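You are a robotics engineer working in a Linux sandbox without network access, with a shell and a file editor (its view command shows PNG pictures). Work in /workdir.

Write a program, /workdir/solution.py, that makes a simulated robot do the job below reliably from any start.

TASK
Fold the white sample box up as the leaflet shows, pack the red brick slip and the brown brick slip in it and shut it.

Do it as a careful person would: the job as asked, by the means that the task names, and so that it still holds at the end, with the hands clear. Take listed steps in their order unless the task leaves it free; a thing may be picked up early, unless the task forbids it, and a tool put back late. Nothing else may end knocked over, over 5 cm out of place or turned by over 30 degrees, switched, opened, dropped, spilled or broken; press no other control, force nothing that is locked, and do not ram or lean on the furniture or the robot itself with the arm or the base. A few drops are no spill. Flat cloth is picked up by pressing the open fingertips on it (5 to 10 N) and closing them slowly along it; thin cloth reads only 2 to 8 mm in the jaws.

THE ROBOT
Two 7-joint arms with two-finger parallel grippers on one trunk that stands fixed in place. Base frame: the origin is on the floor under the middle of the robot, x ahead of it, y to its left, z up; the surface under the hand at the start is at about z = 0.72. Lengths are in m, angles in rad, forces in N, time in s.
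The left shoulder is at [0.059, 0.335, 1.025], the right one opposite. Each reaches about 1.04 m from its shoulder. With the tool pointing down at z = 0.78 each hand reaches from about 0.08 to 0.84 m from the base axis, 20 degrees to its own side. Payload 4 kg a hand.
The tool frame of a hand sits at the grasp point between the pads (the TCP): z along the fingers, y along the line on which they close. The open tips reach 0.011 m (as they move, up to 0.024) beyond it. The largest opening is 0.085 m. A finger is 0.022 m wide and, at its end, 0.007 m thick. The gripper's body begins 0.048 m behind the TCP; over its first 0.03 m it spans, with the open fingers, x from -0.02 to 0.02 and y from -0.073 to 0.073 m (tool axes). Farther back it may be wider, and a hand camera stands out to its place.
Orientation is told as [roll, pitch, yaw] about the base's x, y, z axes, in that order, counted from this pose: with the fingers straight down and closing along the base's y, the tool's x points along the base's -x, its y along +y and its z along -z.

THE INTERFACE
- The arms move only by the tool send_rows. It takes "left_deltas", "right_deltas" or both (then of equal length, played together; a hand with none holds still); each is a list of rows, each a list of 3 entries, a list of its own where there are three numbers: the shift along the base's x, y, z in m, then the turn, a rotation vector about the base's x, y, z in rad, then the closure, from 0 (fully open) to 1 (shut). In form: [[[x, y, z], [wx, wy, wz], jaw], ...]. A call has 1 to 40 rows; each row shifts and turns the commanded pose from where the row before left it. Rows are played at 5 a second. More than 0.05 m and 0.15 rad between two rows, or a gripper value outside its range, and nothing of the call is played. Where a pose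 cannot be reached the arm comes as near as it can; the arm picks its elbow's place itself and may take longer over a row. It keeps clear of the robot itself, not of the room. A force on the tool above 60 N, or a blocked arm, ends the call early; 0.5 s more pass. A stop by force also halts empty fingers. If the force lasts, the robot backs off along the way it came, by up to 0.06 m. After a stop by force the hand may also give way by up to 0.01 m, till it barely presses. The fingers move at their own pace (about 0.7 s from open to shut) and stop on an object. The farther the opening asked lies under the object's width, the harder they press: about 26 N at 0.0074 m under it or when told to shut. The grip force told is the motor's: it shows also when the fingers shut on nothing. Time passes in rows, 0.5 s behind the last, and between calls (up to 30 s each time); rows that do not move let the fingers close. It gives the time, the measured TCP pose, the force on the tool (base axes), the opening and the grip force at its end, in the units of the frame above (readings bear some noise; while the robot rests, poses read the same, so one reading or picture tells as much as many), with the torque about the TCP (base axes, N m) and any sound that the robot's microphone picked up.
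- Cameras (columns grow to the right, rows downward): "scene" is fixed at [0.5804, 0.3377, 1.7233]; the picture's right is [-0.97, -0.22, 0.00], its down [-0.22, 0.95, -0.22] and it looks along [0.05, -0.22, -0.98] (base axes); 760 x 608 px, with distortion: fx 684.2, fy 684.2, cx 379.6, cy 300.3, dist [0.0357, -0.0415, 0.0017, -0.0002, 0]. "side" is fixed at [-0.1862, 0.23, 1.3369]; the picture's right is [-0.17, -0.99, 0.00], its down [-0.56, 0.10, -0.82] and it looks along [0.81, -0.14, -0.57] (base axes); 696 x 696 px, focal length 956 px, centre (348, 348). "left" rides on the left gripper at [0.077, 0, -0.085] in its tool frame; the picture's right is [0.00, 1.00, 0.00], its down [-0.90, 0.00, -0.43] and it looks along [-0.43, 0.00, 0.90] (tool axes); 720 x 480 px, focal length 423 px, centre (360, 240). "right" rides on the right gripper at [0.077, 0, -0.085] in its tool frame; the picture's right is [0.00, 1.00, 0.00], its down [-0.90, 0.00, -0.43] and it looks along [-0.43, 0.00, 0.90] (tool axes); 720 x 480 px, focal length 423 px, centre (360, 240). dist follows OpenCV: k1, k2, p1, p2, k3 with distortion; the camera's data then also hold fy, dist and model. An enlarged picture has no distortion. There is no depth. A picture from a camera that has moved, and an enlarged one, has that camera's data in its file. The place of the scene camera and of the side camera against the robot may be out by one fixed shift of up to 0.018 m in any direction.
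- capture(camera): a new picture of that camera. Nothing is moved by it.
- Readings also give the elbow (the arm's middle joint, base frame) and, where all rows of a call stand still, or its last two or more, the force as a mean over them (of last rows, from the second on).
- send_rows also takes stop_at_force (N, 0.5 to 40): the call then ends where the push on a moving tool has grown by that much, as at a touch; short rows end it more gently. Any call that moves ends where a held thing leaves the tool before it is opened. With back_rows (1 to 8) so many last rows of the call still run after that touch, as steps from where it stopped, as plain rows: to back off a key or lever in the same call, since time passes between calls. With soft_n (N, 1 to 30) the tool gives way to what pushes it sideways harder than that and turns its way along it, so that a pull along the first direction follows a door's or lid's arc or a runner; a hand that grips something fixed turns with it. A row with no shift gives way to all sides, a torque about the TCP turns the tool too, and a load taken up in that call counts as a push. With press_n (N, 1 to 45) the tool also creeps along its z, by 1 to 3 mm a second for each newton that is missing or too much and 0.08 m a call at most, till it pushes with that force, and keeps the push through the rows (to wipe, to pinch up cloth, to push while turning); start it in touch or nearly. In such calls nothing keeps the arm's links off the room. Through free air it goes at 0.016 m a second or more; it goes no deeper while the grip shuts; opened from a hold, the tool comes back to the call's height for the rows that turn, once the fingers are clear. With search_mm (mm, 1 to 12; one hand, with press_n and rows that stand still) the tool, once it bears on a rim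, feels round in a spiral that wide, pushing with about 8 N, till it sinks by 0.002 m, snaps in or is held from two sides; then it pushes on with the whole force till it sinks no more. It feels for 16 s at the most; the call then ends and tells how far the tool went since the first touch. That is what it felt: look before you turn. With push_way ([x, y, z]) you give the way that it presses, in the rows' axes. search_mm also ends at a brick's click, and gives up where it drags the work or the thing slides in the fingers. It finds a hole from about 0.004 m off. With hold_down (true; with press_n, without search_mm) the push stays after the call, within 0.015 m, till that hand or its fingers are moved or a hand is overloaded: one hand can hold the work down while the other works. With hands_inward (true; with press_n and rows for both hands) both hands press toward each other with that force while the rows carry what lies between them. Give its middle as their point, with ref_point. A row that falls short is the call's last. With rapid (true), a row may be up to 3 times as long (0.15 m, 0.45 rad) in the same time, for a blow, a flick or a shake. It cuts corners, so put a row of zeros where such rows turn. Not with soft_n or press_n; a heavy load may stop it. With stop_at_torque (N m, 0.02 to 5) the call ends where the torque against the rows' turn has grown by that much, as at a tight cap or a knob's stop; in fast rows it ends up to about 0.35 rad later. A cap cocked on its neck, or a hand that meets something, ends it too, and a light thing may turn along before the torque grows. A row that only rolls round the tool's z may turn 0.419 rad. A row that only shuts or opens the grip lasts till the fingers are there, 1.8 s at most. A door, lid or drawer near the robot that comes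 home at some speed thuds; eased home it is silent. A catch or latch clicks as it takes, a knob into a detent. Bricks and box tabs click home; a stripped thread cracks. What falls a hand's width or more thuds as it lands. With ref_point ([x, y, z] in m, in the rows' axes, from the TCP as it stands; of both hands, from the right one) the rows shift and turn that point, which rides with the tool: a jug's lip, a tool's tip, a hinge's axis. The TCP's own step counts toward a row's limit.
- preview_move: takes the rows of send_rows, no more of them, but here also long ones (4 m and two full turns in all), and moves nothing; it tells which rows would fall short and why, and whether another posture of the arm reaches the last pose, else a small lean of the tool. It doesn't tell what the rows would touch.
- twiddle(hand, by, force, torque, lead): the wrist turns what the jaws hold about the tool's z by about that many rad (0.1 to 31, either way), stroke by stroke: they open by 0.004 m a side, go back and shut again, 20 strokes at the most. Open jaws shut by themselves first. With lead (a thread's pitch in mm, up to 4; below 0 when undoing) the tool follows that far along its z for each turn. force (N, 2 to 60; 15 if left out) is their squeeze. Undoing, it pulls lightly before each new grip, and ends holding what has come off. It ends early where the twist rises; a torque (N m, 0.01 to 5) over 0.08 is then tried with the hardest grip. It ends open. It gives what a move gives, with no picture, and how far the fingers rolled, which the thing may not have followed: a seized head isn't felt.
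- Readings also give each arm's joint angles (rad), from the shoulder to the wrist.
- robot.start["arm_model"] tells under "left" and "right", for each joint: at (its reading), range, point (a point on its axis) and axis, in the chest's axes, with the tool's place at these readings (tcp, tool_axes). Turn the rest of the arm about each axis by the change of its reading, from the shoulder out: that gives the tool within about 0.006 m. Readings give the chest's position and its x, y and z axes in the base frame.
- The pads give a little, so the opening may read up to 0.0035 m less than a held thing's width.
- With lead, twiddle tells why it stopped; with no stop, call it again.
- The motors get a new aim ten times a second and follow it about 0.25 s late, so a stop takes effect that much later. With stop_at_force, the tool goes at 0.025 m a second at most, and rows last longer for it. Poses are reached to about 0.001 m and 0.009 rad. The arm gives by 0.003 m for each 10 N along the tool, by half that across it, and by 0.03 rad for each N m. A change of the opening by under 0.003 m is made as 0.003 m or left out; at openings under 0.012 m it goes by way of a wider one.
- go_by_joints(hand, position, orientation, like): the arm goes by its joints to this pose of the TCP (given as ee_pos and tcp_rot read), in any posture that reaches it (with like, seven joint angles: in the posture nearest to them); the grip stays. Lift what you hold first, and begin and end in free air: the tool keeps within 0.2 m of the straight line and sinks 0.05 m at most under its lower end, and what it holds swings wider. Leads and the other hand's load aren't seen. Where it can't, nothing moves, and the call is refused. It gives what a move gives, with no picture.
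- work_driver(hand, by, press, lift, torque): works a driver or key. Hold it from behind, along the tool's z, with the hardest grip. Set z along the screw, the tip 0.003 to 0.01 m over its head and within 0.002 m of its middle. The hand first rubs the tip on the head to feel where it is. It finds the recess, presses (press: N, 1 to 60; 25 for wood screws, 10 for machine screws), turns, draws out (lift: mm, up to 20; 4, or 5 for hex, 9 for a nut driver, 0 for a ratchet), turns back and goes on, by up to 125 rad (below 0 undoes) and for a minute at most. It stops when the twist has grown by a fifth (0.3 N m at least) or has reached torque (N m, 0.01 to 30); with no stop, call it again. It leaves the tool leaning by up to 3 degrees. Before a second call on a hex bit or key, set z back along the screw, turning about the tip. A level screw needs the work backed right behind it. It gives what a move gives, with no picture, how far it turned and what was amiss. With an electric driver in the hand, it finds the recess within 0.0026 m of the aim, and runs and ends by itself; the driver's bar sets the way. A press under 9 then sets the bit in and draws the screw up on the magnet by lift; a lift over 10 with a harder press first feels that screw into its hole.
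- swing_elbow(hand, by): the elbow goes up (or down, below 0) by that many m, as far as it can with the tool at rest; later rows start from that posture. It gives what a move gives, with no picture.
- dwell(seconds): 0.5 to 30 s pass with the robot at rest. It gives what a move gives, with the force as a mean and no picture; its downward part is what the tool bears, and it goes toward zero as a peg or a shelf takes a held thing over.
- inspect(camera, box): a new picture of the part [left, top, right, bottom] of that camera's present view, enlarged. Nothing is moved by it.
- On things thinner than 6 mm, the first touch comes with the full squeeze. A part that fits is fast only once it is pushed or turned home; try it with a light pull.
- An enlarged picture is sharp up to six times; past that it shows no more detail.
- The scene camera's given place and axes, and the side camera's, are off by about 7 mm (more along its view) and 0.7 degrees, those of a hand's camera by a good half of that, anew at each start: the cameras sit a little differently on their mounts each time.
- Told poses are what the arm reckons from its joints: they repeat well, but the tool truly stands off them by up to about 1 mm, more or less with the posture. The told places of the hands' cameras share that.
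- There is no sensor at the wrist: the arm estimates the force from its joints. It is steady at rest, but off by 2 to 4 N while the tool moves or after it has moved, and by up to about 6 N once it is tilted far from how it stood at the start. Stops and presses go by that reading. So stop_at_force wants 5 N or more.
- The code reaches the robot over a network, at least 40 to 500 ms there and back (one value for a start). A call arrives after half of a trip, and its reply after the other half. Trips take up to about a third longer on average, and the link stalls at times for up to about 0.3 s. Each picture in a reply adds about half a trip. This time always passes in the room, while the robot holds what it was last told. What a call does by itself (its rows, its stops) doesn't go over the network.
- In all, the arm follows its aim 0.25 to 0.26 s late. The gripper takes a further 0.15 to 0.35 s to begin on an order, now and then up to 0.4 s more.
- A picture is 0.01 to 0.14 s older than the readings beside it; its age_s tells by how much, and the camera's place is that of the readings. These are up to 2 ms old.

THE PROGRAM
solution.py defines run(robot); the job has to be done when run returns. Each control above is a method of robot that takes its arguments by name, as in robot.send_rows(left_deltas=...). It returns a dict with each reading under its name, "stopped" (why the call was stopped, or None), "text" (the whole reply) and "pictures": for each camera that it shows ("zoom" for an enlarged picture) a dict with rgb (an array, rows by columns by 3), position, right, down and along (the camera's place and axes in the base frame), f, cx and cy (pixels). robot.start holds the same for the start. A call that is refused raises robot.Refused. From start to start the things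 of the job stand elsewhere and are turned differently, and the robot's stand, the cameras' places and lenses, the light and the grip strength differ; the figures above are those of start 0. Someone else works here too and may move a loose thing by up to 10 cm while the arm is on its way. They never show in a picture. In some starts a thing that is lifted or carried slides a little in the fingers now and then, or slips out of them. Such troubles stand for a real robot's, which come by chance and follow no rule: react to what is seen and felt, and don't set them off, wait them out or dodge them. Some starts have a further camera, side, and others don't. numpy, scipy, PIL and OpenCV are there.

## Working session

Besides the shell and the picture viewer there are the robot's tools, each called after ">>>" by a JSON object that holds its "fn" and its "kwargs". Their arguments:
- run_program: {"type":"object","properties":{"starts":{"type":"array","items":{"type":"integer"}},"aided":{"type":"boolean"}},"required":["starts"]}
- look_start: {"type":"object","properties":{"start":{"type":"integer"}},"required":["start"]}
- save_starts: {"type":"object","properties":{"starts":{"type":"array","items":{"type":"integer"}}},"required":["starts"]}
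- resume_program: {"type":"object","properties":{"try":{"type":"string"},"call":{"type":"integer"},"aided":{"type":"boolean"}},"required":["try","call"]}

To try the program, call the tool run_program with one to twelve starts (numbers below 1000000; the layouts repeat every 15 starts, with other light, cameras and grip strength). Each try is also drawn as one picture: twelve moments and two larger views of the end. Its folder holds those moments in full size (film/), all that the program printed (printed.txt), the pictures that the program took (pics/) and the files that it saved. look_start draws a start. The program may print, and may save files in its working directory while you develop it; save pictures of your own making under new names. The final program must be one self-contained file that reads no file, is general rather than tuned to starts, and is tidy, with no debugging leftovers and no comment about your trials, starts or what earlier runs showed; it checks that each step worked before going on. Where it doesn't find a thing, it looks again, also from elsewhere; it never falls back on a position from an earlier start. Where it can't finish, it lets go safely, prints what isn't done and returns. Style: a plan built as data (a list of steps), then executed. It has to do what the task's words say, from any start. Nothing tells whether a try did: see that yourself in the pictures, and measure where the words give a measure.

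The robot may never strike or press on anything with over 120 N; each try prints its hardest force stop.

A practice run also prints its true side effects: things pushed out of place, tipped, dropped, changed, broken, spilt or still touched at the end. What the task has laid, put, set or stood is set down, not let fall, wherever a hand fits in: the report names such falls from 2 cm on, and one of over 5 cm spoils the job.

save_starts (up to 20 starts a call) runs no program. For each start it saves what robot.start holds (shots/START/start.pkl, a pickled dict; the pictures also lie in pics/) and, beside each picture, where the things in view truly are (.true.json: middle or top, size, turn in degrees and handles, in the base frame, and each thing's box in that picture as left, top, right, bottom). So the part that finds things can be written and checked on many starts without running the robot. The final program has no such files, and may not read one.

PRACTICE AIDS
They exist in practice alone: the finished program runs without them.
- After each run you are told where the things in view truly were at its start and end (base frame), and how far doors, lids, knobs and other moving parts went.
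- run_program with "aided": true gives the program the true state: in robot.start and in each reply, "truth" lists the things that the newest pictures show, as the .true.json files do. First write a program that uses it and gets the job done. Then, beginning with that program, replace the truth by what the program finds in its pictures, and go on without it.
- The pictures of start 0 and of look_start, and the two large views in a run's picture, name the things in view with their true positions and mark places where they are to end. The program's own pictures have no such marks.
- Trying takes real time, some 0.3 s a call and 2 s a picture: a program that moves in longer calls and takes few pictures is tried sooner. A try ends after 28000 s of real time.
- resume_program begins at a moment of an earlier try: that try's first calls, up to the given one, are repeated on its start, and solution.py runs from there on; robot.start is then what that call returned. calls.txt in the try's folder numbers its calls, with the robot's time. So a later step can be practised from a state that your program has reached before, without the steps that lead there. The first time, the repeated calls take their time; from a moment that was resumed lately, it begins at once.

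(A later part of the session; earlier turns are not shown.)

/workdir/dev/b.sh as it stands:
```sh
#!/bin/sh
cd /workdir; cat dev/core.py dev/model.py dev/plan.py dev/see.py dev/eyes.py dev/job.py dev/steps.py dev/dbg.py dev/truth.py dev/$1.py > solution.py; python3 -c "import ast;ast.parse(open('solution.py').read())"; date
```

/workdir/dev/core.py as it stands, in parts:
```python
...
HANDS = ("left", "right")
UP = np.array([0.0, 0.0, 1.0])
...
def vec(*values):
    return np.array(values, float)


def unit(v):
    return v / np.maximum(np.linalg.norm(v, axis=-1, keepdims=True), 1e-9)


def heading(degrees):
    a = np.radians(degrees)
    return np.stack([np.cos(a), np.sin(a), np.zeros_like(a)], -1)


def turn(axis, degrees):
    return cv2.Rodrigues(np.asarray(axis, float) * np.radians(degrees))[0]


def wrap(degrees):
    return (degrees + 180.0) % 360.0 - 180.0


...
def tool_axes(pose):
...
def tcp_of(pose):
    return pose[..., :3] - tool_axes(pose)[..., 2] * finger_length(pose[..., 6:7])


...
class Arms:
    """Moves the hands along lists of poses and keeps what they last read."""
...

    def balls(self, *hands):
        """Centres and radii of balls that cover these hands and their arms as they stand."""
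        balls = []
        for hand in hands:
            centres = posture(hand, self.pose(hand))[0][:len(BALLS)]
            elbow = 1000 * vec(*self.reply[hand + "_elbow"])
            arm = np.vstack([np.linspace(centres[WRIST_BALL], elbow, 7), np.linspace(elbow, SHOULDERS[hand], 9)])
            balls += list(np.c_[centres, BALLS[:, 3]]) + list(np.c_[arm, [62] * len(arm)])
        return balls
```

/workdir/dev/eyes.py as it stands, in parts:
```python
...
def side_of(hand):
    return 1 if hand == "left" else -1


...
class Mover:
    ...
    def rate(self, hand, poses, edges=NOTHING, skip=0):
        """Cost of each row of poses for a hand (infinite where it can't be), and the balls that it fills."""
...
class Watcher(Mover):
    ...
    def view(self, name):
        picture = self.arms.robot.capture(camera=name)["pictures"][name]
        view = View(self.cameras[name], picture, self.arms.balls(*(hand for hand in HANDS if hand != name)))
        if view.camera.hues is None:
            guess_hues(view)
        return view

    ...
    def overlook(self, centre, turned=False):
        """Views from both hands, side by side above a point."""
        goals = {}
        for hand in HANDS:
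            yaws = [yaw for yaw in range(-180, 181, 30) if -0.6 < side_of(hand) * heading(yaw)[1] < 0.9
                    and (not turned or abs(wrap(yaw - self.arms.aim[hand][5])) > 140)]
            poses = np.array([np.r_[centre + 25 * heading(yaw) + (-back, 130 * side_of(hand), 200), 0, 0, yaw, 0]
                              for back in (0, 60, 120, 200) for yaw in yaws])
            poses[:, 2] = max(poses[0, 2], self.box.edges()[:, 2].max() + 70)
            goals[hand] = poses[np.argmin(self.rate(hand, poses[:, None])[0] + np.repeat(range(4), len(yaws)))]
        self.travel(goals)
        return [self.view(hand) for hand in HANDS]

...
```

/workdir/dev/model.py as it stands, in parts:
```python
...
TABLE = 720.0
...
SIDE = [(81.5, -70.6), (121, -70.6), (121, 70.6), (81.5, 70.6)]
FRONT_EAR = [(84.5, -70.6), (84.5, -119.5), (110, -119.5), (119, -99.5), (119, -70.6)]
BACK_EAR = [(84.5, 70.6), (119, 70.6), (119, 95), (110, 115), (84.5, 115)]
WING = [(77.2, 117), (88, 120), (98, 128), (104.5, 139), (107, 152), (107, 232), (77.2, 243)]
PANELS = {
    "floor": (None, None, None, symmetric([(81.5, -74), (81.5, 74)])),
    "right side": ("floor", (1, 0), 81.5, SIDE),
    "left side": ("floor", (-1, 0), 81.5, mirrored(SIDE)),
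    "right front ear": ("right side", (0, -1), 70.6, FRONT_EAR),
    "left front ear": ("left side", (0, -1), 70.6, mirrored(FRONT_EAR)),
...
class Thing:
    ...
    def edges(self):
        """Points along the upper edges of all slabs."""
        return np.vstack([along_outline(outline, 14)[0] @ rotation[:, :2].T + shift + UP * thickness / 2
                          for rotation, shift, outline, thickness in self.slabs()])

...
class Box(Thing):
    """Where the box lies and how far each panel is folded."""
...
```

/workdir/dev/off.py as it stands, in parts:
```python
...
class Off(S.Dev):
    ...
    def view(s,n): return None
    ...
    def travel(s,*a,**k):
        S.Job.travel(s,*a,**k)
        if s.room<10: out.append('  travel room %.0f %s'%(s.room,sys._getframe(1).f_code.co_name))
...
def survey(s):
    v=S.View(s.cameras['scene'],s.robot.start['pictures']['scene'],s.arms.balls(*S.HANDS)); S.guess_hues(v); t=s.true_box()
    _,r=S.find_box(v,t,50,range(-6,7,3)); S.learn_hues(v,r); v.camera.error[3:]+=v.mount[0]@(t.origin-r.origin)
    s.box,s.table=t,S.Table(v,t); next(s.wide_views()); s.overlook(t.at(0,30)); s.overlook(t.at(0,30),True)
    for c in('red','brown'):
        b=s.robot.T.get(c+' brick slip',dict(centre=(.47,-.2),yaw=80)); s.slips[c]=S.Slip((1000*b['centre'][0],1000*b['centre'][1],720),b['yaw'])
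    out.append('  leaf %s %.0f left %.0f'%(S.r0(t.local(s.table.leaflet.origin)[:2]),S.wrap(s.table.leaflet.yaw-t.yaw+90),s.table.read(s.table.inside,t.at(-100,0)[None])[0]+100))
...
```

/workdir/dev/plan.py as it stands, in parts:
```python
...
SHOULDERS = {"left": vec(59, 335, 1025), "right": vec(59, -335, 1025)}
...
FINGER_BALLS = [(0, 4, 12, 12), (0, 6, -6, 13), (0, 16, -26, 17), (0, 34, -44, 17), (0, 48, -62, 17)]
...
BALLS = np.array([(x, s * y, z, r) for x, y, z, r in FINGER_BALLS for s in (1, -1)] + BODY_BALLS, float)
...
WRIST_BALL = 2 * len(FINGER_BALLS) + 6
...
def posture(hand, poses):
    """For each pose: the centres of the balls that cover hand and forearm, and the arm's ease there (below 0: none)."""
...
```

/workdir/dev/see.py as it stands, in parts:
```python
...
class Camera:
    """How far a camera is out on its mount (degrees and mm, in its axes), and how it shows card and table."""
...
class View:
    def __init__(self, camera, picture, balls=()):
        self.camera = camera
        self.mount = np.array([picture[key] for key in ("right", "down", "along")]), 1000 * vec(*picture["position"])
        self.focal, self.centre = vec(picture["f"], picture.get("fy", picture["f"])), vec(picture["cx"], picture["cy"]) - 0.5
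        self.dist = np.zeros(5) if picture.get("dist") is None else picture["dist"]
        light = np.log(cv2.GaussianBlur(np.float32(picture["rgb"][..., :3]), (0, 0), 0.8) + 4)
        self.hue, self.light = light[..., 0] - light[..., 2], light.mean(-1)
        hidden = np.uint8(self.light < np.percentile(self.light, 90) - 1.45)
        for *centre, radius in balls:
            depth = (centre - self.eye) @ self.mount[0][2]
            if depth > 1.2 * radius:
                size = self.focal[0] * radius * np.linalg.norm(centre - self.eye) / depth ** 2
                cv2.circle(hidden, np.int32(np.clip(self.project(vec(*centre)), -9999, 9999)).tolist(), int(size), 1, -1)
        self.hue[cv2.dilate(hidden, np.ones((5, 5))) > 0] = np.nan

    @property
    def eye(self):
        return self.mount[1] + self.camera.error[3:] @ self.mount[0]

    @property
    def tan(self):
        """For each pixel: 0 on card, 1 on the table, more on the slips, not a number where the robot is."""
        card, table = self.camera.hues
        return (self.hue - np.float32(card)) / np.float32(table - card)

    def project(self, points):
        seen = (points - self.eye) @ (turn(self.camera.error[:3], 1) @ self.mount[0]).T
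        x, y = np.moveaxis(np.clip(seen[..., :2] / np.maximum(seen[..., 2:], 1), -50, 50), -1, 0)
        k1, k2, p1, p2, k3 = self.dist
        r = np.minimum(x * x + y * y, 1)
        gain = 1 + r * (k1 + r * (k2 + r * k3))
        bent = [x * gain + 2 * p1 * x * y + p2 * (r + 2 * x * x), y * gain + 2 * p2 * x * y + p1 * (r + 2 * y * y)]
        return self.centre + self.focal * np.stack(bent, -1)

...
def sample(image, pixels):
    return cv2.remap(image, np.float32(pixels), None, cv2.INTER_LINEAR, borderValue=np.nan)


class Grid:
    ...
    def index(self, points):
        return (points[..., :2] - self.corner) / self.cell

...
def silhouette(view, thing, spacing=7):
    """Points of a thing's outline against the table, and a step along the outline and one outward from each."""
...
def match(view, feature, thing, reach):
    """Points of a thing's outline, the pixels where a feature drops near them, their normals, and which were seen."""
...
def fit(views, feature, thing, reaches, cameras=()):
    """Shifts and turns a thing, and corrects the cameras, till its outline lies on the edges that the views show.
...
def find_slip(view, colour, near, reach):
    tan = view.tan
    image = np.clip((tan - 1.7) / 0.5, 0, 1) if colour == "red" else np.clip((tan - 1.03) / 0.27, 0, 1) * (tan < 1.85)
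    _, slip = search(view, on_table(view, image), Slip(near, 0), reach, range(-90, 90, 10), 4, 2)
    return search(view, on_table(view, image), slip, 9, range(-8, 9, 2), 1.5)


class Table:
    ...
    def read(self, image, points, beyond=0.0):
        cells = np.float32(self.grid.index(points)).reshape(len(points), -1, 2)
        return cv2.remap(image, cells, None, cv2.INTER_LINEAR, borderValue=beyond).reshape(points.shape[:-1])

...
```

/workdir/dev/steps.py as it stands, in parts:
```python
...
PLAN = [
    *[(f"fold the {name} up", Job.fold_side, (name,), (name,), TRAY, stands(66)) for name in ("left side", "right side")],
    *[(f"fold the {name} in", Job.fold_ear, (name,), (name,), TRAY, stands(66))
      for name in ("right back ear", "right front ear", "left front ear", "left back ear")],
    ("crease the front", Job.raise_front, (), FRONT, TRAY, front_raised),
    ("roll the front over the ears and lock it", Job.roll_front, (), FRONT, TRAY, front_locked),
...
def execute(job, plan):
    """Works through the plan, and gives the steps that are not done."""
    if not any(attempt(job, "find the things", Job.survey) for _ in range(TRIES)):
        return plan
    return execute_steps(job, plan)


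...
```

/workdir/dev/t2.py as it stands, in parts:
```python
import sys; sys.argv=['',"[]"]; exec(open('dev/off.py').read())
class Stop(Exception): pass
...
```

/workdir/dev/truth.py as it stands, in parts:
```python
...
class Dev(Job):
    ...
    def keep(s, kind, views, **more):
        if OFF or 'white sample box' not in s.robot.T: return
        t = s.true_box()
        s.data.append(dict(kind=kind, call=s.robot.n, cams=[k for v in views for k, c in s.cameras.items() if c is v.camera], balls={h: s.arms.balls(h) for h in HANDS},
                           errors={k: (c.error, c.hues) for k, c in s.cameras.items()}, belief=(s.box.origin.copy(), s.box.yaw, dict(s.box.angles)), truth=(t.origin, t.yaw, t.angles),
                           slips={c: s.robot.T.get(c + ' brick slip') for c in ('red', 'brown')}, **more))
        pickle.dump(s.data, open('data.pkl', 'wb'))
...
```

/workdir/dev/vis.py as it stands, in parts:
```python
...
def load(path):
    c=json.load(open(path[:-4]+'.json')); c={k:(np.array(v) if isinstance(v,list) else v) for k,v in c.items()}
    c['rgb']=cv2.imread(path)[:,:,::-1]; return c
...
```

```bash
cd /workdir; ls runs/055_start5 runs/055_start5/pics | tr '\n' ' '; cat > dev/rp.py <<'E'
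# offline replay helpers
import sys,pickle,json,glob,time
exec(''.join(open('dev/%s.py'%n).read() for n in('core','model','plan','see')))
def pic(path):
    c=json.load(open(path[:-4]+'.json')); c['rgb']=cv2.imread(path)[:,:,::-1]; return c
def r1(a): return '[' + ','.join('%.1f' % v for v in a) + ']'
def draw(v,rgb,th,feature=None,reach=4):
    im=np.ascontiguousarray(rgb[...,::-1])
    for p in v.project(silhouette(v,th)[0]): cv2.circle(im,np.int32(16*p).tolist(),24,(0,0,255),-1,cv2.LINE_AA,4)
    if feature:
        for p in match(v,feature(v),th,reach)[1]: cv2.circle(im,np.int32(16*p).tolist(),16,(0,255,0),-1,cv2.LINE_AA,4)
    return im
def tanim(v): return cv2.applyColorMap(np.uint8(np.nan_to_num(np.clip(v.tan*100+40,0,255))),cv2.COLORMAP_TURBO)
def sheet(ims,cols,w=480,name='v/a.png'):
    ims=[cv2.resize(i,(w,int(w*i.shape[0]/i.shape[1])),interpolation=cv2.INTER_AREA) for i in ims]; h=max(i.shape[0] for i in ims); ims=[np.pad(i,((0,h-i.shape[0]),(0,0),(0,0))) for i in ims]
    while len(ims)%cols: ims.append(ims[0]*0)
    cv2.imwrite(name,np.vstack([np.hstack(ims[i:i+cols]) for i in range(0,len(ims),cols)]))
def cams(d):
    C={}
    for k,(e,h) in pickle.load(open(d+'/survey.pkl','rb'))['errors'].items(): C[k]=Camera((0.4,4) if k in HANDS else (0.7,14)); C[k].error=e; C[k].hues=h
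    return C
E
cat > /tmp/a.py <<'E'
exec(open('dev/rp.py').read())
d='runs/055_start5'; C=cams(d); ims=[]; b=Box((547,174,720),-63)
for f in sorted(glob.glob(d+'/pics/00[1-9]*.png'))[1:5]:
    p=pic(f); v=View(C[f.split('_')[-1][:-4]],p); ims.append(draw(v,p['rgb'],b,cardness)); 
    if 'right' in f: ims.append(tanim(v))
d='runs/055_start11'; C=cams(d); p=pic(sorted(glob.glob(d+'/pics/00[1-9]*scene.png'))[0]); v=View(C['scene'],p); ims+=[p['rgb'][...,::-1],tanim(v)]
print(C['scene'].hues,[(round(s,2),r1(x.origin)) for s,x in [find_slip(v,'brown',vec(500,0,720),380)]])
sheet(ims,4)
E
python3 /tmp/a.py
```

```text
runs/055_start5: calls.txt film film.png joints.txt log.txt pics printed.txt solution.py survey.pkl  runs/055_start5/pics: 000_left.json 000_left.png 000_right.json 000_right.png 000_scene.json 000_scene.png 000_side.json 000_side.png 002_scene.json 002_scene.png 005_left.json 005_left.png 006_right.json 006_right.png 009_left.json 009_left.png 010_right.json 010_right.png (np.float32(0.06383236), np.float32(0.32334208)) [(np.float32(0.49), '[521.5,-186.5,720.0]')]
```

View /workdir/v/a.png

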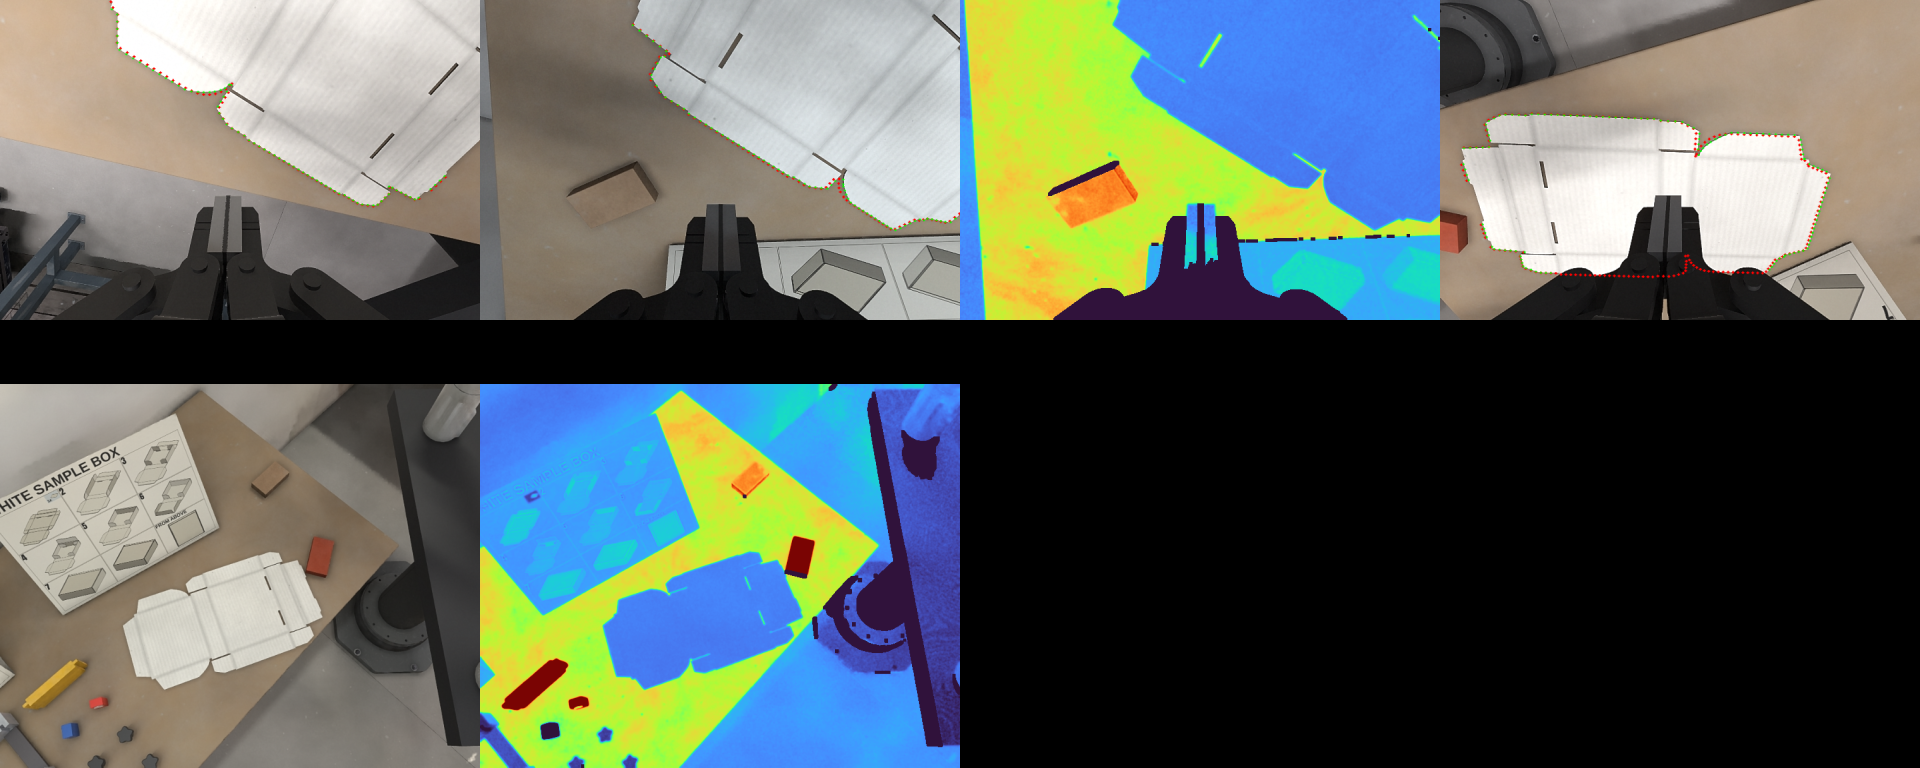

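```bash
cd /workdir; cat > /tmp/a.py <<'E'
exec(open('dev/rp.py').read())
acc=[];S=4
X,Y=np.meshgrid(np.arange(-135,135,1/S),np.arange(-170,295,1/S),indexing='ij')
for n,o,y in((1,(573,22),-76),(2,(596,158),-73),(7,(568,129),-18),(11,(591,161),-72),(14,(623,170),-52)):
    d='runs/055_start%d'%n; C=cams(d); b=Box((*o,720),y)
    for f in sorted(glob.glob(d+'/pics/0[01]*.png'))[5:]:
        p=pic(f); k=f.split('_')[-1][:-4]
        if k not in HANDS: continue
        v=View(C[k],p); bb,sh=fit([v],cardness,b,(4,3))
        P=bb.origin+np.stack([X,Y,0*X+1.5],-1)@turn(UP,bb.yaw).T
        acc.append(sample(np.clip(v.tan,0,1),v.project(P)))
m=np.nanpercentile(acc,60,axis=0); m=np.fmax(m,m[::-1])*0+np.nanmean([m,m[::-1]],0)
im=cv2.cvtColor(np.uint8(255-np.nan_to_num(m)*200),cv2.COLOR_GRAY2BGR)
for k,pn in PANELS.items():
    cv2.polylines(im,[np.int32([((y+170)*S*16,(x+135)*S*16) for x,y in pn[3]])],True,(0,0,255),1,cv2.LINE_AA,4)
cv2.imwrite('v/a.png',im[520:])
for y in list(range(108,160,4))+list(range(226,256,4))+[260,270,278]+list(range(-160,-95,4))+list(range(92,118,4)):
    col=m[540:,int((y+170)*S)]; i=np.where(col<0.5)[0]; print(y,'%.1f'%(i.max()/S) if len(i) else '-',end=' | ')
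E
python3 /tmp/a.py 2>&1 | tail -1
```

```text
108 113.0 | 112 111.0 | 116 108.8 | 120 83.5 | 124 89.2 | 128 93.0 | 132 96.2 | 136 99.0 | 140 101.5 | 144 103.8 | 148 105.8 | 152 107.5 | 156 108.0 | 226 107.5 | 230 107.5 | 234 103.8 | 238 93.5 | 242 83.2 | 246 77.8 | 250 77.0 | 254 70.8 | 260 68.2 | 270 64.5 | 278 61.2 | -160 59.8 | -156 76.0 | -152 76.8 | -148 77.2 | -144 77.5 | -140 77.8 | -136 78.2 | -132 78.5 | -128 78.8 | -124 79.0 | -120 109.5 | -116 111.8 | -112 113.8 | -108 116.0 | -104 117.8 | -100 119.2 | -96 119.5 | 92 118.8 | 96 118.8 | 100 117.0 | 104 115.0 | 108 113.0 | 112 111.0 | 116 108.8 | 
```

View /workdir/v/a.png

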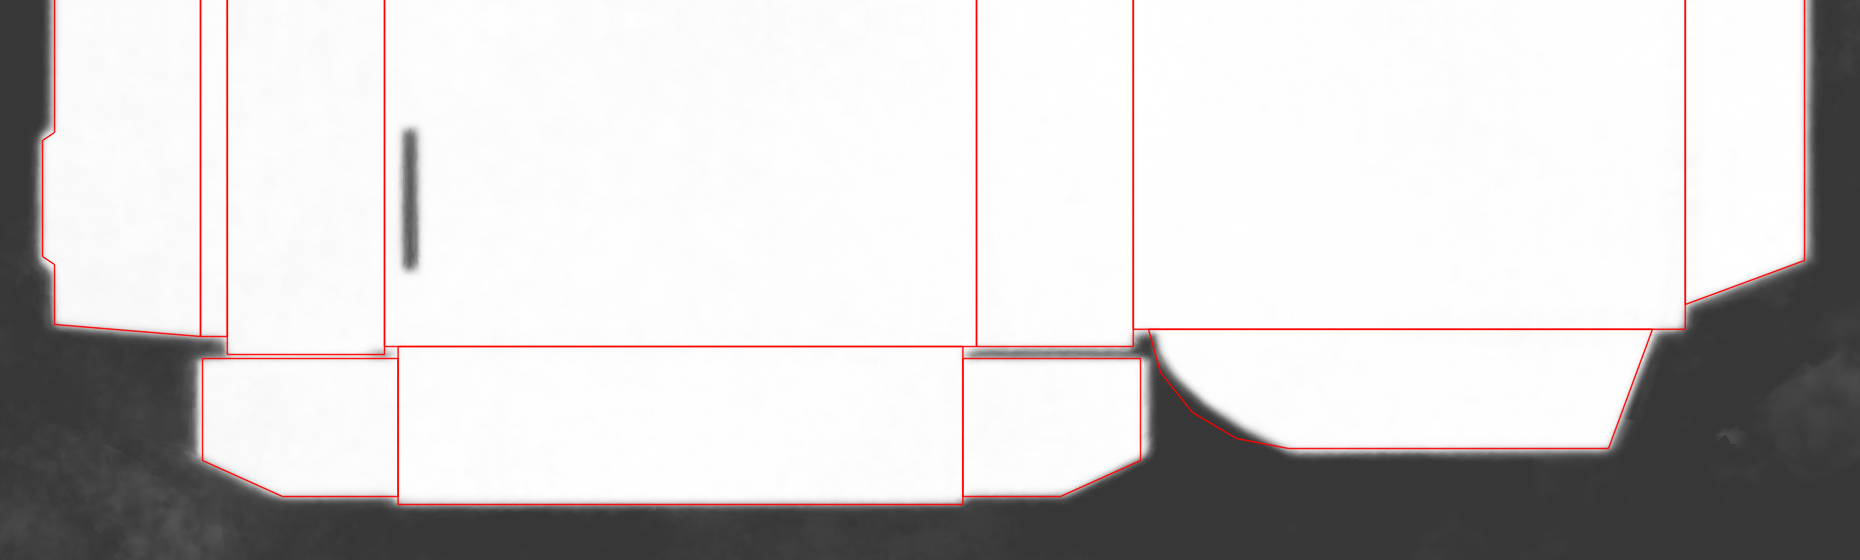

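```bash
cd /workdir; python3 - <<'E'
s=open('dev/model.py').read()
s=s.replace("(84.5, -119.5), (110, -119.5)","(84.5, -120), (109.5, -120)").replace("(119, 95), (110, 115), (84.5, 115)","(119, 95.5), (109, 116.2), (84.5, 116.2)")
s=s.replace("WING = [(77.2, 117), (88, 120), (98, 128), (104.5, 139), (107, 152), (107, 232), (77.2, 243)]","WING = [(77.2, 118.5), (84, 120.4), (93, 128), (101.4, 140), (107.3, 152), (107.3, 232.3), (77.2, 243.8)]")
open('dev/model.py','w').write(s)
s=open('dev/see.py').read()
a=s.index("        hidden = np.uint8("); b=s.index("    @property\n    def eye")
s=s[:a]+'''        self.hue[self.covered(np.reshape(balls, (-1, 4))) | (self.light < np.percentile(self.light, 90) - 2)] = np.nan

    def covered(self, balls):
        """The pixels behind these balls."""
        height, width = self.hue.shape
        pixels = np.stack(np.meshgrid(np.arange(1.5, width, 4), np.arange(1.5, height, 4)), -1)
        rays = unit(np.dstack([(pixels - self.centre) / self.focal, np.ones(pixels.shape[:2])])) @ self.axes
        lines = balls[:, :3] - self.eye
        spans = (lines ** 2).sum(1) - balls[:, 3] ** 2
        mask = (rays @ lines[spans > 0].T > np.sqrt(spans[spans > 0])).any(-1)
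        return cv2.resize(np.uint8(mask), (width, height), interpolation=cv2.INTER_NEAREST) > 0

    @property
    def axes(self):
        return turn(self.camera.error[:3], 1) @ self.mount[0]

'''+s[b:]
s=s.replace("seen = (points - self.eye) @ (turn(self.camera.error[:3], 1) @ self.mount[0]).T","seen = (points - self.eye) @ self.axes.T")
s=s.replace("else np.clip((tan - 1.03) / 0.27, 0, 1) * (tan < 1.85)","else np.clip((tan - 0.95) / 0.36, 0, 1.5) * (tan < 2)")
open('dev/see.py','w').write(s)
s=open('dev/eyes.py').read()
s=s.replace("self.arms.balls(*(hand for hand in HANDS if hand != name)))","self.arms.balls(name))")
a=s.index("            yaws = [yaw for yaw in range(-180, 181, 30) if -0.6"); b=s.index("        self.travel(goals)\n        return [self.view(hand)")
s=s[:a]+'''            side, height = side_of(hand), max(TABLE + (235 if turned else 210), self.box.edges()[:, 2].max() + 70)
            poses, costs = [], []
            for yaw in range(-180, 181, 30):
                forward, outward, _ = heading(yaw) * (1, side, 1)
                if -0.6 < outward < 0.9 and (not turned or abs(wrap(yaw - self.arms.aim[hand][5])) > 140):
                    ahead = np.clip((50 - 125 * outward) / forward, -70, 70)
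                    poses += [vec(centre[0] + ahead - back, centre[1] + 125 * side, height, 0, 0, yaw, 0) for back in (0, 60, 120, 200)]
                    costs += [0.7 * (outward < -0.1) + 0.2 * (outward > 0.6) + back for back in range(4)]
            goals[hand] = poses[np.argmin(self.rate(hand, np.array(poses)[:, None])[0] + costs)]
'''+s[b:]
open('dev/eyes.py','w').write(s)
s=open('dev/core.py').read()
a=s.index("    def balls(self")
s=s[:a]+'''    def balls(self, camera):
        """Centres and radii of balls that cover what a camera may see of the hands and arms as they stand."""
        balls = []
        for hand in HANDS:
            pose = self.pose(hand)
            if hand == camera:
                balls += [np.c_[tcp_of(pose) + OWN_FINGERS[:, :3] @ tool_axes(pose).T + side * (pose[6] / 2) * OWN_SPREAD[:, None]
                                * tool_axes(pose)[:, 1], OWN_FINGERS[:, 3]] for side in (-1, 1)]
                continue
            centres = posture(hand, pose)[0][:len(BALLS)]
            elbow = 1000 * vec(*self.reply[hand + "_elbow"])
            arm = np.vstack([np.linspace(centres[WRIST_BALL], elbow, 7), np.linspace(elbow, SHOULDERS[hand], 9)])
            balls += [np.c_[centres, BALLS[:, 3] + 4], np.c_[arm, [62] * len(arm)]]
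        return np.vstack(balls)
'''
s=s.replace('''            if hand == camera:
                balls += [np.c_[tcp_of(pose) + OWN_FINGERS[:, :3] @ tool_axes(pose).T + side * (pose[6] / 2) * OWN_SPREAD[:, None]
                                * tool_axes(pose)[:, 1], OWN_FINGERS[:, 3]] for side in (-1, 1)]
                continue
            centres = posture(hand, pose)[0][:len(BALLS)]
''','''            centres = posture(hand, pose)[0][:len(BALLS)]
            if hand == camera:
                fingers = np.c_[centres, BALLS[:, 3] + 2][:2 * len(FINGER_BALLS)]
                balls += [fingers, (fingers[2:] + fingers[:-2]) / 2]
                continue
''')
open('dev/core.py','w').write(s)
s=open('dev/truth.py').read()
s=s.replace("balls={h: s.arms.balls(h) for h in HANDS}","balls={h: s.arms.balls(h) for h in s.cameras}")
open('dev/truth.py','w').write(s)
s=open('dev/off.py').read()
s=s.replace("s.arms.balls(*S.HANDS)","s.arms.balls('scene')")
open('dev/off.py','w').write(s)
E
cat > /tmp/a.py <<'E'
exec(open('dev/rp.py').read())
ims=[]
for n in (5,2):
  d='runs/055_start%d'%n; C=cams(d); J=np.loadtxt(d+'/joints.txt')[-1]
  class R: start={h+k:J[16*i+a:16*i+b] for i,h in enumerate(HANDS) for k,a,b in(('_ee_pos',0,3),('_tcp_rot',3,6),('_joint angles',6,13),('_elbow',13,16))}|{'left_width':0,'right_width':0}
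  A=Arms(R)
  for f in sorted(glob.glob(d+'/pics/0[01]*.png'))[-2:]:
    p=pic(f); k=f.split('_')[-1][:-4]; v=View(C[k],p,A.balls(k)); im=p['rgb'][...,::-1].copy(); im[np.isnan(v.hue),2]=160; ims.append(im)
d='runs/055_start11'; C=cams(d); p=pic(sorted(glob.glob(d+'/pics/00[1-9]*scene.png'))[0]); v=View(C['scene'],p)
for n in (1,2,5,7,11,14):
  d='runs/055_start%d'%n; C=cams(d); p=pic(sorted(glob.glob(d+'/pics/00[1-9]*scene.png'))[0]); v=View(C['scene'],p)
  print([('%.2f'%s,r1(x.origin)) for s,x in [find_slip(v,c,vec(*o,720),r) for c in('red','brown') for o,r in(((500,0),380),((900,300),150))]])
sheet(ims,4)
E
python3 /tmp/a.py
```

```text
[('0.83', '[347.0,46.5,720.0]'), ('0.00', '[1042.5,168.5,720.0]'), ('0.75', '[336.0,-84.0,720.0]'), ('0.05', '[862.5,161.0,720.0]')]
[('0.84', '[380.0,-20.0,720.0]'), ('0.22', '[994.5,365.5,720.0]'), ('0.81', '[521.5,-72.0,720.0]'), ('0.13', '[803.5,350.5,720.0]')]
[('0.85', '[361.5,38.5,720.0]'), ('0.31', '[988.0,388.0,720.0]'), ('0.66', '[582.5,-94.5,720.0]'), ('0.18', '[978.5,320.0,720.0]')]
[('0.82', '[374.5,20.0,720.0]'), ('0.33', '[1013.0,394.5,720.0]'), ('0.71', '[509.5,-109.5,720.0]'), ('0.18', '[1045.5,352.5,720.0]')]
[('0.82', '[413.5,36.0,720.0]'), ('0.31', '[989.5,313.0,720.0]'), ('0.67', '[521.5,-186.5,720.0]'), ('0.22', '[1041.5,281.5,720.0]')]
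[('0.82', '[443.0,29.0,720.0]'), ('0.20', '[1055.5,336.0,720.0]'), ('0.75', '[747.5,-57.5,720.0]'), ('0.17', '[829.5,156.5,720.0]')]
```

View /workdir/v/a.png

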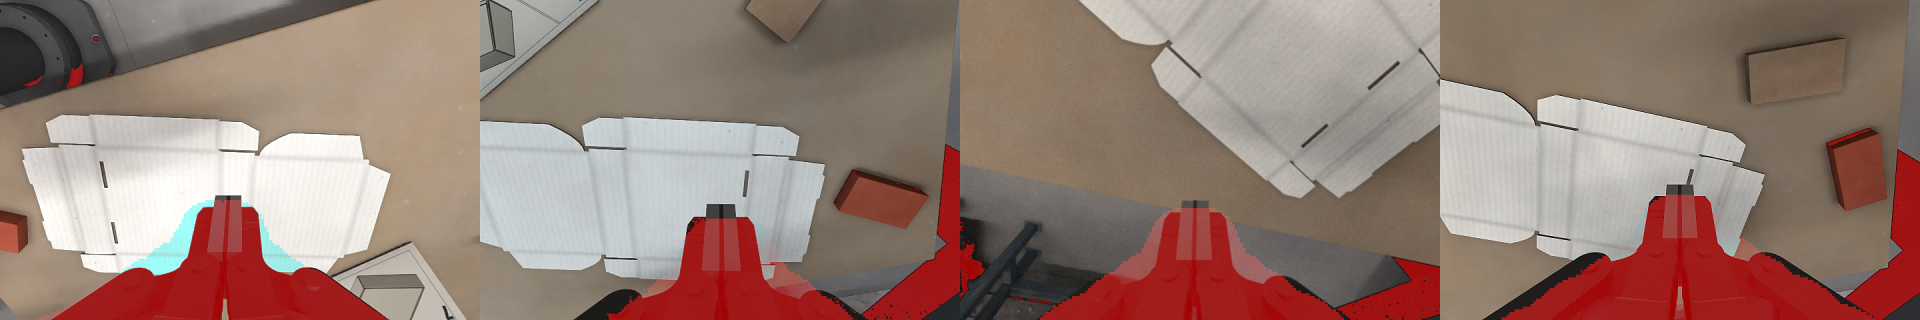

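```bash
cd /workdir; python3 - <<'E'
s=open('dev/core.py').read()
s=s.replace('''                fingers = np.c_[centres, BALLS[:, 3] + 2][:2 * len(FINGER_BALLS)]
                balls += [fingers, (fingers[2:] + fingers[:-2]) / 2]
''','''                fingers = np.c_[centres, BALLS[:, 3] + 3][:2 * len(FINGER_BALLS)]
                balls += [fingers, (fingers[2:] + fingers[:-2]) / 2, fingers[:2] + np.r_[tool_axes(pose) @ (6, 0, 8), -5]]
''')
open('dev/core.py','w').write(s)
E
cat > dev/e2.py <<'E'
def run(robot):
    J = Dev(robot); print('left:', [s[0] for s in execute(J, PLAN)][:1])
E
dev/b.sh e2; OMP_NUM_THREADS=1 python3 dev/off.py "[0,1]"
```

```text
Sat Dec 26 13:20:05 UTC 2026
0 cpu 9 robot 358 end [559,123,-38]
  leaf [241,67] -21 left 189
  choose carry left [321,10,725,0,0,56] [565,121,728,0,0,57]
  choose carry left [490,-160,725,0,0,-55] [615,88,728,0,0,-123]
1 cpu 9 robot 400 end [553,30,-51]
  leaf [220,59] -8 left 130
  choose carry left [336,-87,725,0,0,-149] [336,-87,725,0,0,-74]
  choose make_room right [592,27,723,0,0,150] [592,11,723,0,0,150]
  choose carry left [345,44,725,0,0,21] [570,36,728,0,0,14]
  choose carry right [336,-87,725,0,0,-74] [584,-22,728,0,0,14]
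```

>>> {"fn": "run_program", "kwargs": {"starts": [2,4], "aided": true}}

```text
start 2: the program ran to its end; ended at 112 s after 54 calls; force stops 0; side effects: none; picture: runs/056_start2/film.png
truly, at the start (base frame, m): white sample box middle [0.596, 0.158, 0.721], turned -73.0 degrees; red brick slip middle [0.381, -0.023, 0.73], turned 143.0 degrees; white sample box inside top [0.598, 0.158, 0.723], turned -73.0 degrees; brown brick slip middle [0.522, -0.074, 0.73], turned 40.0 degrees; white sample box left side middle [0.566, 0.254, 0.721], turned to 0.0 degrees (shut 90.0, open 0.0); white sample box left front ear middle [0.475, 0.225, 0.721], turned to 0.0 degrees (shut 90.0, open 0.0); white sample box left back ear middle [0.654, 0.282, 0.721], turned to 0.0 degrees (shut 90.0, open 0.0); white sample box front wall middle [0.506, 0.129, 0.721], turned to -0.0 degrees (shut 90.0, open 0.0); white sample box left lid wing middle [0.745, 0.3, 0.721], turned to 0.0 degrees (shut 90.0, open 0.0); white sample box wall top middle [0.485, 0.123, 0.721], turned to 0.0 degrees (shut 90.0, open 0.0); white sample box back wall middle [0.685, 0.186, 0.721], turned to -0.0 degrees (shut 90.0, open 0.0); white sample box inner wall middle [0.463, 0.116, 0.721], turned to 0.0 degrees (shut 90.0, open 0.0); white sample box right front ear middle [0.536, 0.033, 0.721], turned to 0.0 degrees (shut 90.0, open 0.0); leaflet middle [0.806, -0.144, 0.853], turned -134.0 degrees; white sample box lid middle [0.77, 0.212, 0.721], turned to 0.0 degrees (shut 90.0, open 0.0); white sample box right side middle [0.626, 0.061, 0.721], turned to 0.0 degrees (shut 90.0, open 0.0)
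truly, at the end (base frame, m): white sample box middle [0.595, 0.157, 0.721], turned -73.0 degrees; red brick slip middle [0.381, -0.023, 0.73], turned 143.0 degrees; white sample box inside top [0.597, 0.158, 0.723], turned -73.0 degrees; brown brick slip middle [0.522, -0.074, 0.73], turned 40.0 degrees; white sample box right front ear middle [0.539, 0.037, 0.739], turned to -38.5 degrees (shut 90.0, open 0.0); white sample box left side middle [0.57, 0.238, 0.741], turned to 82.9 degrees (shut 90.0, open 0.0); white sample box left back ear middle [0.651, 0.277, 0.739], turned to -37.2 degrees (shut 90.0, open 0.0); white sample box right side middle [0.62, 0.078, 0.741], turned to 84.8 degrees (shut 90.0, open 0.0); white sample box front wall middle [0.506, 0.129, 0.722], turned to 0.0 degrees (shut 90.0, open 0.0); white sample box wall top middle [0.484, 0.123, 0.722], turned to -0.0 degrees (shut 90.0, open 0.0); white sample box left front ear middle [0.48, 0.225, 0.739], turned to -37.2 degrees (shut 90.0, open 0.0); white sample box inner wall middle [0.462, 0.116, 0.722], turned to -0.0 degrees (shut 90.0, open 0.0); white sample box back wall middle [0.685, 0.185, 0.722], turned to 0.0 degrees (shut 90.0, open 0.0); white sample box left lid wing middle [0.744, 0.3, 0.722], turned to -0.0 degrees (shut 90.0, open 0.0); white sample box right back ear middle [0.708, 0.091, 0.739], turned to -38.5 degrees (shut 90.0, open 0.0); white sample box lid middle [0.769, 0.212, 0.722], turned to -0.0 degrees (shut 90.0, open 0.0)
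truly, parts that move: white sample box left side turns from 90 (shut) to 0 (open) degrees: 0 at the start, 0 to 160.8 on the way, 82.9 at the end; white sample box left front ear turns from 90 (shut) to 0 (open) degrees: 0 at the start, -74.9 to 0 on the way, -37.2 at the end; white sample box left back ear turns from 90 (shut) to 0 (open) degrees: 0 at the start, -74.9 to 0.1 on the way, -37.2 at the end; white sample box front wall turns from 90 (shut) to 0 (open) degrees: -0 at the start, -0 to -0 on the way, 0 at the end; white sample box left lid wing turns from 90 (shut) to 0 (open) degrees: 0 at the start, 0 to 0 on the way, -0 at the end; white sample box wall top turns from 90 (shut) to 0 (open) degrees: 0 at the start, 0 to 0 on the way, -0 at the end; white sample box back wall turns from 90 (shut) to 0 (open) degrees: -0 at the start, -0 to 0.3 on the way, 0 at the end; white sample box inner wall turns from 90 (shut) to 0 (open) degrees: 0 at the start, 0 to 0 on the way, -0 at the end
fold the right back ear in: a hand could not get there
fold the right back ear in: a hand could not get there
fold the right back ear in: a hand could not get there
fold the right back ear in: a hand could not get there
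left: ['fold the right back ear in']

start 4: the program ran to its end; ended at 384 s after 194 calls; force stops 0; side effects: red brick slip was let fall 3 cm into its place; picture: runs/056_start4/film.png
truly, at the start (base frame, m): white sample box middle [0.55, 0.057, 0.721], turned -53.0 degrees; red brick slip middle [0.37, -0.039, 0.73], turned 128.0 degrees; white sample box inside top [0.551, 0.058, 0.723], turned -53.0 degrees; brown brick slip middle [0.505, -0.145, 0.73], turned -18.0 degrees; white sample box left back ear middle [0.564, 0.194, 0.721], turned to 0.0 degrees (shut 90.0, open 0.0); white sample box left side middle [0.489, 0.138, 0.721], turned to 0.0 degrees (shut 90.0, open 0.0); white sample box back wall middle [0.625, 0.113, 0.721], turned to -0.0 degrees (shut 90.0, open 0.0); white sample box left lid wing middle [0.643, 0.241, 0.721], turned to 0.0 degrees (shut 90.0, open 0.0); white sample box left front ear middle [0.413, 0.081, 0.721], turned to 0.0 degrees (shut 90.0, open 0.0); white sample box right front ear middle [0.534, -0.08, 0.721], turned to 0.0 degrees (shut 90.0, open 0.0); white sample box lid middle [0.696, 0.167, 0.721], turned to 0.0 degrees (shut 90.0, open 0.0); white sample box front wall middle [0.475, 0.001, 0.721], turned to -0.0 degrees (shut 90.0, open 0.0); white sample box wall top middle [0.457, -0.013, 0.721], turned to 0.0 degrees (shut 90.0, open 0.0); white sample box inner wall middle [0.438, -0.026, 0.721], turned to 0.0 degrees (shut 90.0, open 0.0); white sample box right back ear middle [0.685, 0.032, 0.721], turned to 0.0 degrees (shut 90.0, open 0.0); white sample box right side middle [0.611, -0.024, 0.721], turned to 0.0 degrees (shut 90.0, open 0.0)
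truly, at the end (base frame, m): white sample box middle [0.53, 0.05, 0.722], turned -53.0 degrees; red brick slip middle [0.525, -0.25, 0.73], turned 163.0 degrees; white sample box inside top [0.531, 0.051, 0.723], turned -53.0 degrees; brown brick slip middle [0.49, -0.187, 0.73], turned -17.0 degrees; white sample box left back ear middle [0.553, 0.142, 0.742], turned to 83.0 degrees (shut 90.0, open 0.0); white sample box right side middle [0.579, -0.016, 0.741], turned to 88.5 degrees (shut 90.0, open 0.0); white sample box left side middle [0.481, 0.116, 0.741], turned to 88.5 degrees (shut 90.0, open 0.0); white sample box right back ear middle [0.625, 0.046, 0.742], turned to 82.0 degrees (shut 90.0, open 0.0); white sample box right front ear middle [0.508, -0.039, 0.742], turned to 89.5 degrees (shut 90.0, open 0.0); white sample box wall top middle [0.473, 0.007, 0.761], turned to 79.9 degrees (shut 90.0, open 0.0); white sample box left lid wing middle [0.623, 0.234, 0.722], turned to 0.0 degrees (shut 90.0, open 0.0); white sample box back wall middle [0.605, 0.106, 0.722], turned to -0.2 degrees (shut 90.0, open 0.0); white sample box inner wall middle [0.476, 0.01, 0.743], turned to 98.9 degrees (shut 90.0, open 0.0); white sample box front wall middle [0.471, 0.005, 0.741], turned to 89.3 degrees (shut 90.0, open 0.0); white sample box left front ear middle [0.439, 0.054, 0.742], turned to 89.5 degrees (shut 90.0, open 0.0); white sample box lid middle [0.676, 0.16, 0.722], turned to 0.2 degrees (shut 90.0, open 0.0)
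truly, parts that move: white sample box left back ear turns from 90 (shut) to 0 (open) degrees: 0 at the start, -72.2 to 161.2 on the way, 83 at the end; white sample box left side turns from 90 (shut) to 0 (open) degrees: 0 at the start, 0 to 160.3 on the way, 88.5 at the end; white sample box back wall turns from 90 (shut) to 0 (open) degrees: -0 at the start, -0.6 to 0.4 on the way, -0.2 at the end; white sample box left lid wing turns from 90 (shut) to 0 (open) degrees: 0 at the start, 0 to 0 on the way, 0 at the end; white sample box left front ear turns from 90 (shut) to 0 (open) degrees: 0 at the start, -72.2 to 154 on the way, 89.5 at the end; white sample box right front ear turns from 90 (shut) to 0 (open) degrees: 0 at the start, -78.9 to 156.2 on the way, 89.5 at the end; white sample box lid turns from 90 (shut) to 0 (open) degrees: 0 at the start, -0.1 to 0.2 on the way, 0.2 at the end; white sample box front wall turns from 90 (shut) to 0 (open) degrees: -0 at the start, -0.1 to 92.3 on the way, 89.3 at the end
fold the left back ear in: a hand could not get there
roll the front over the ears and lock it: the tabs did not click home
pack the red slip: stopped in row 5 (right hand): the held thing left the tool; the commanded pose is now the measured one
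pack the brown slip: the jaws missed the brown slip
pack the brown slip: the jaws missed the brown slip
pack the brown slip: the jaws missed the brown slip
pack the brown slip: a hand could not get there
left: ['pack the brown slip']
```

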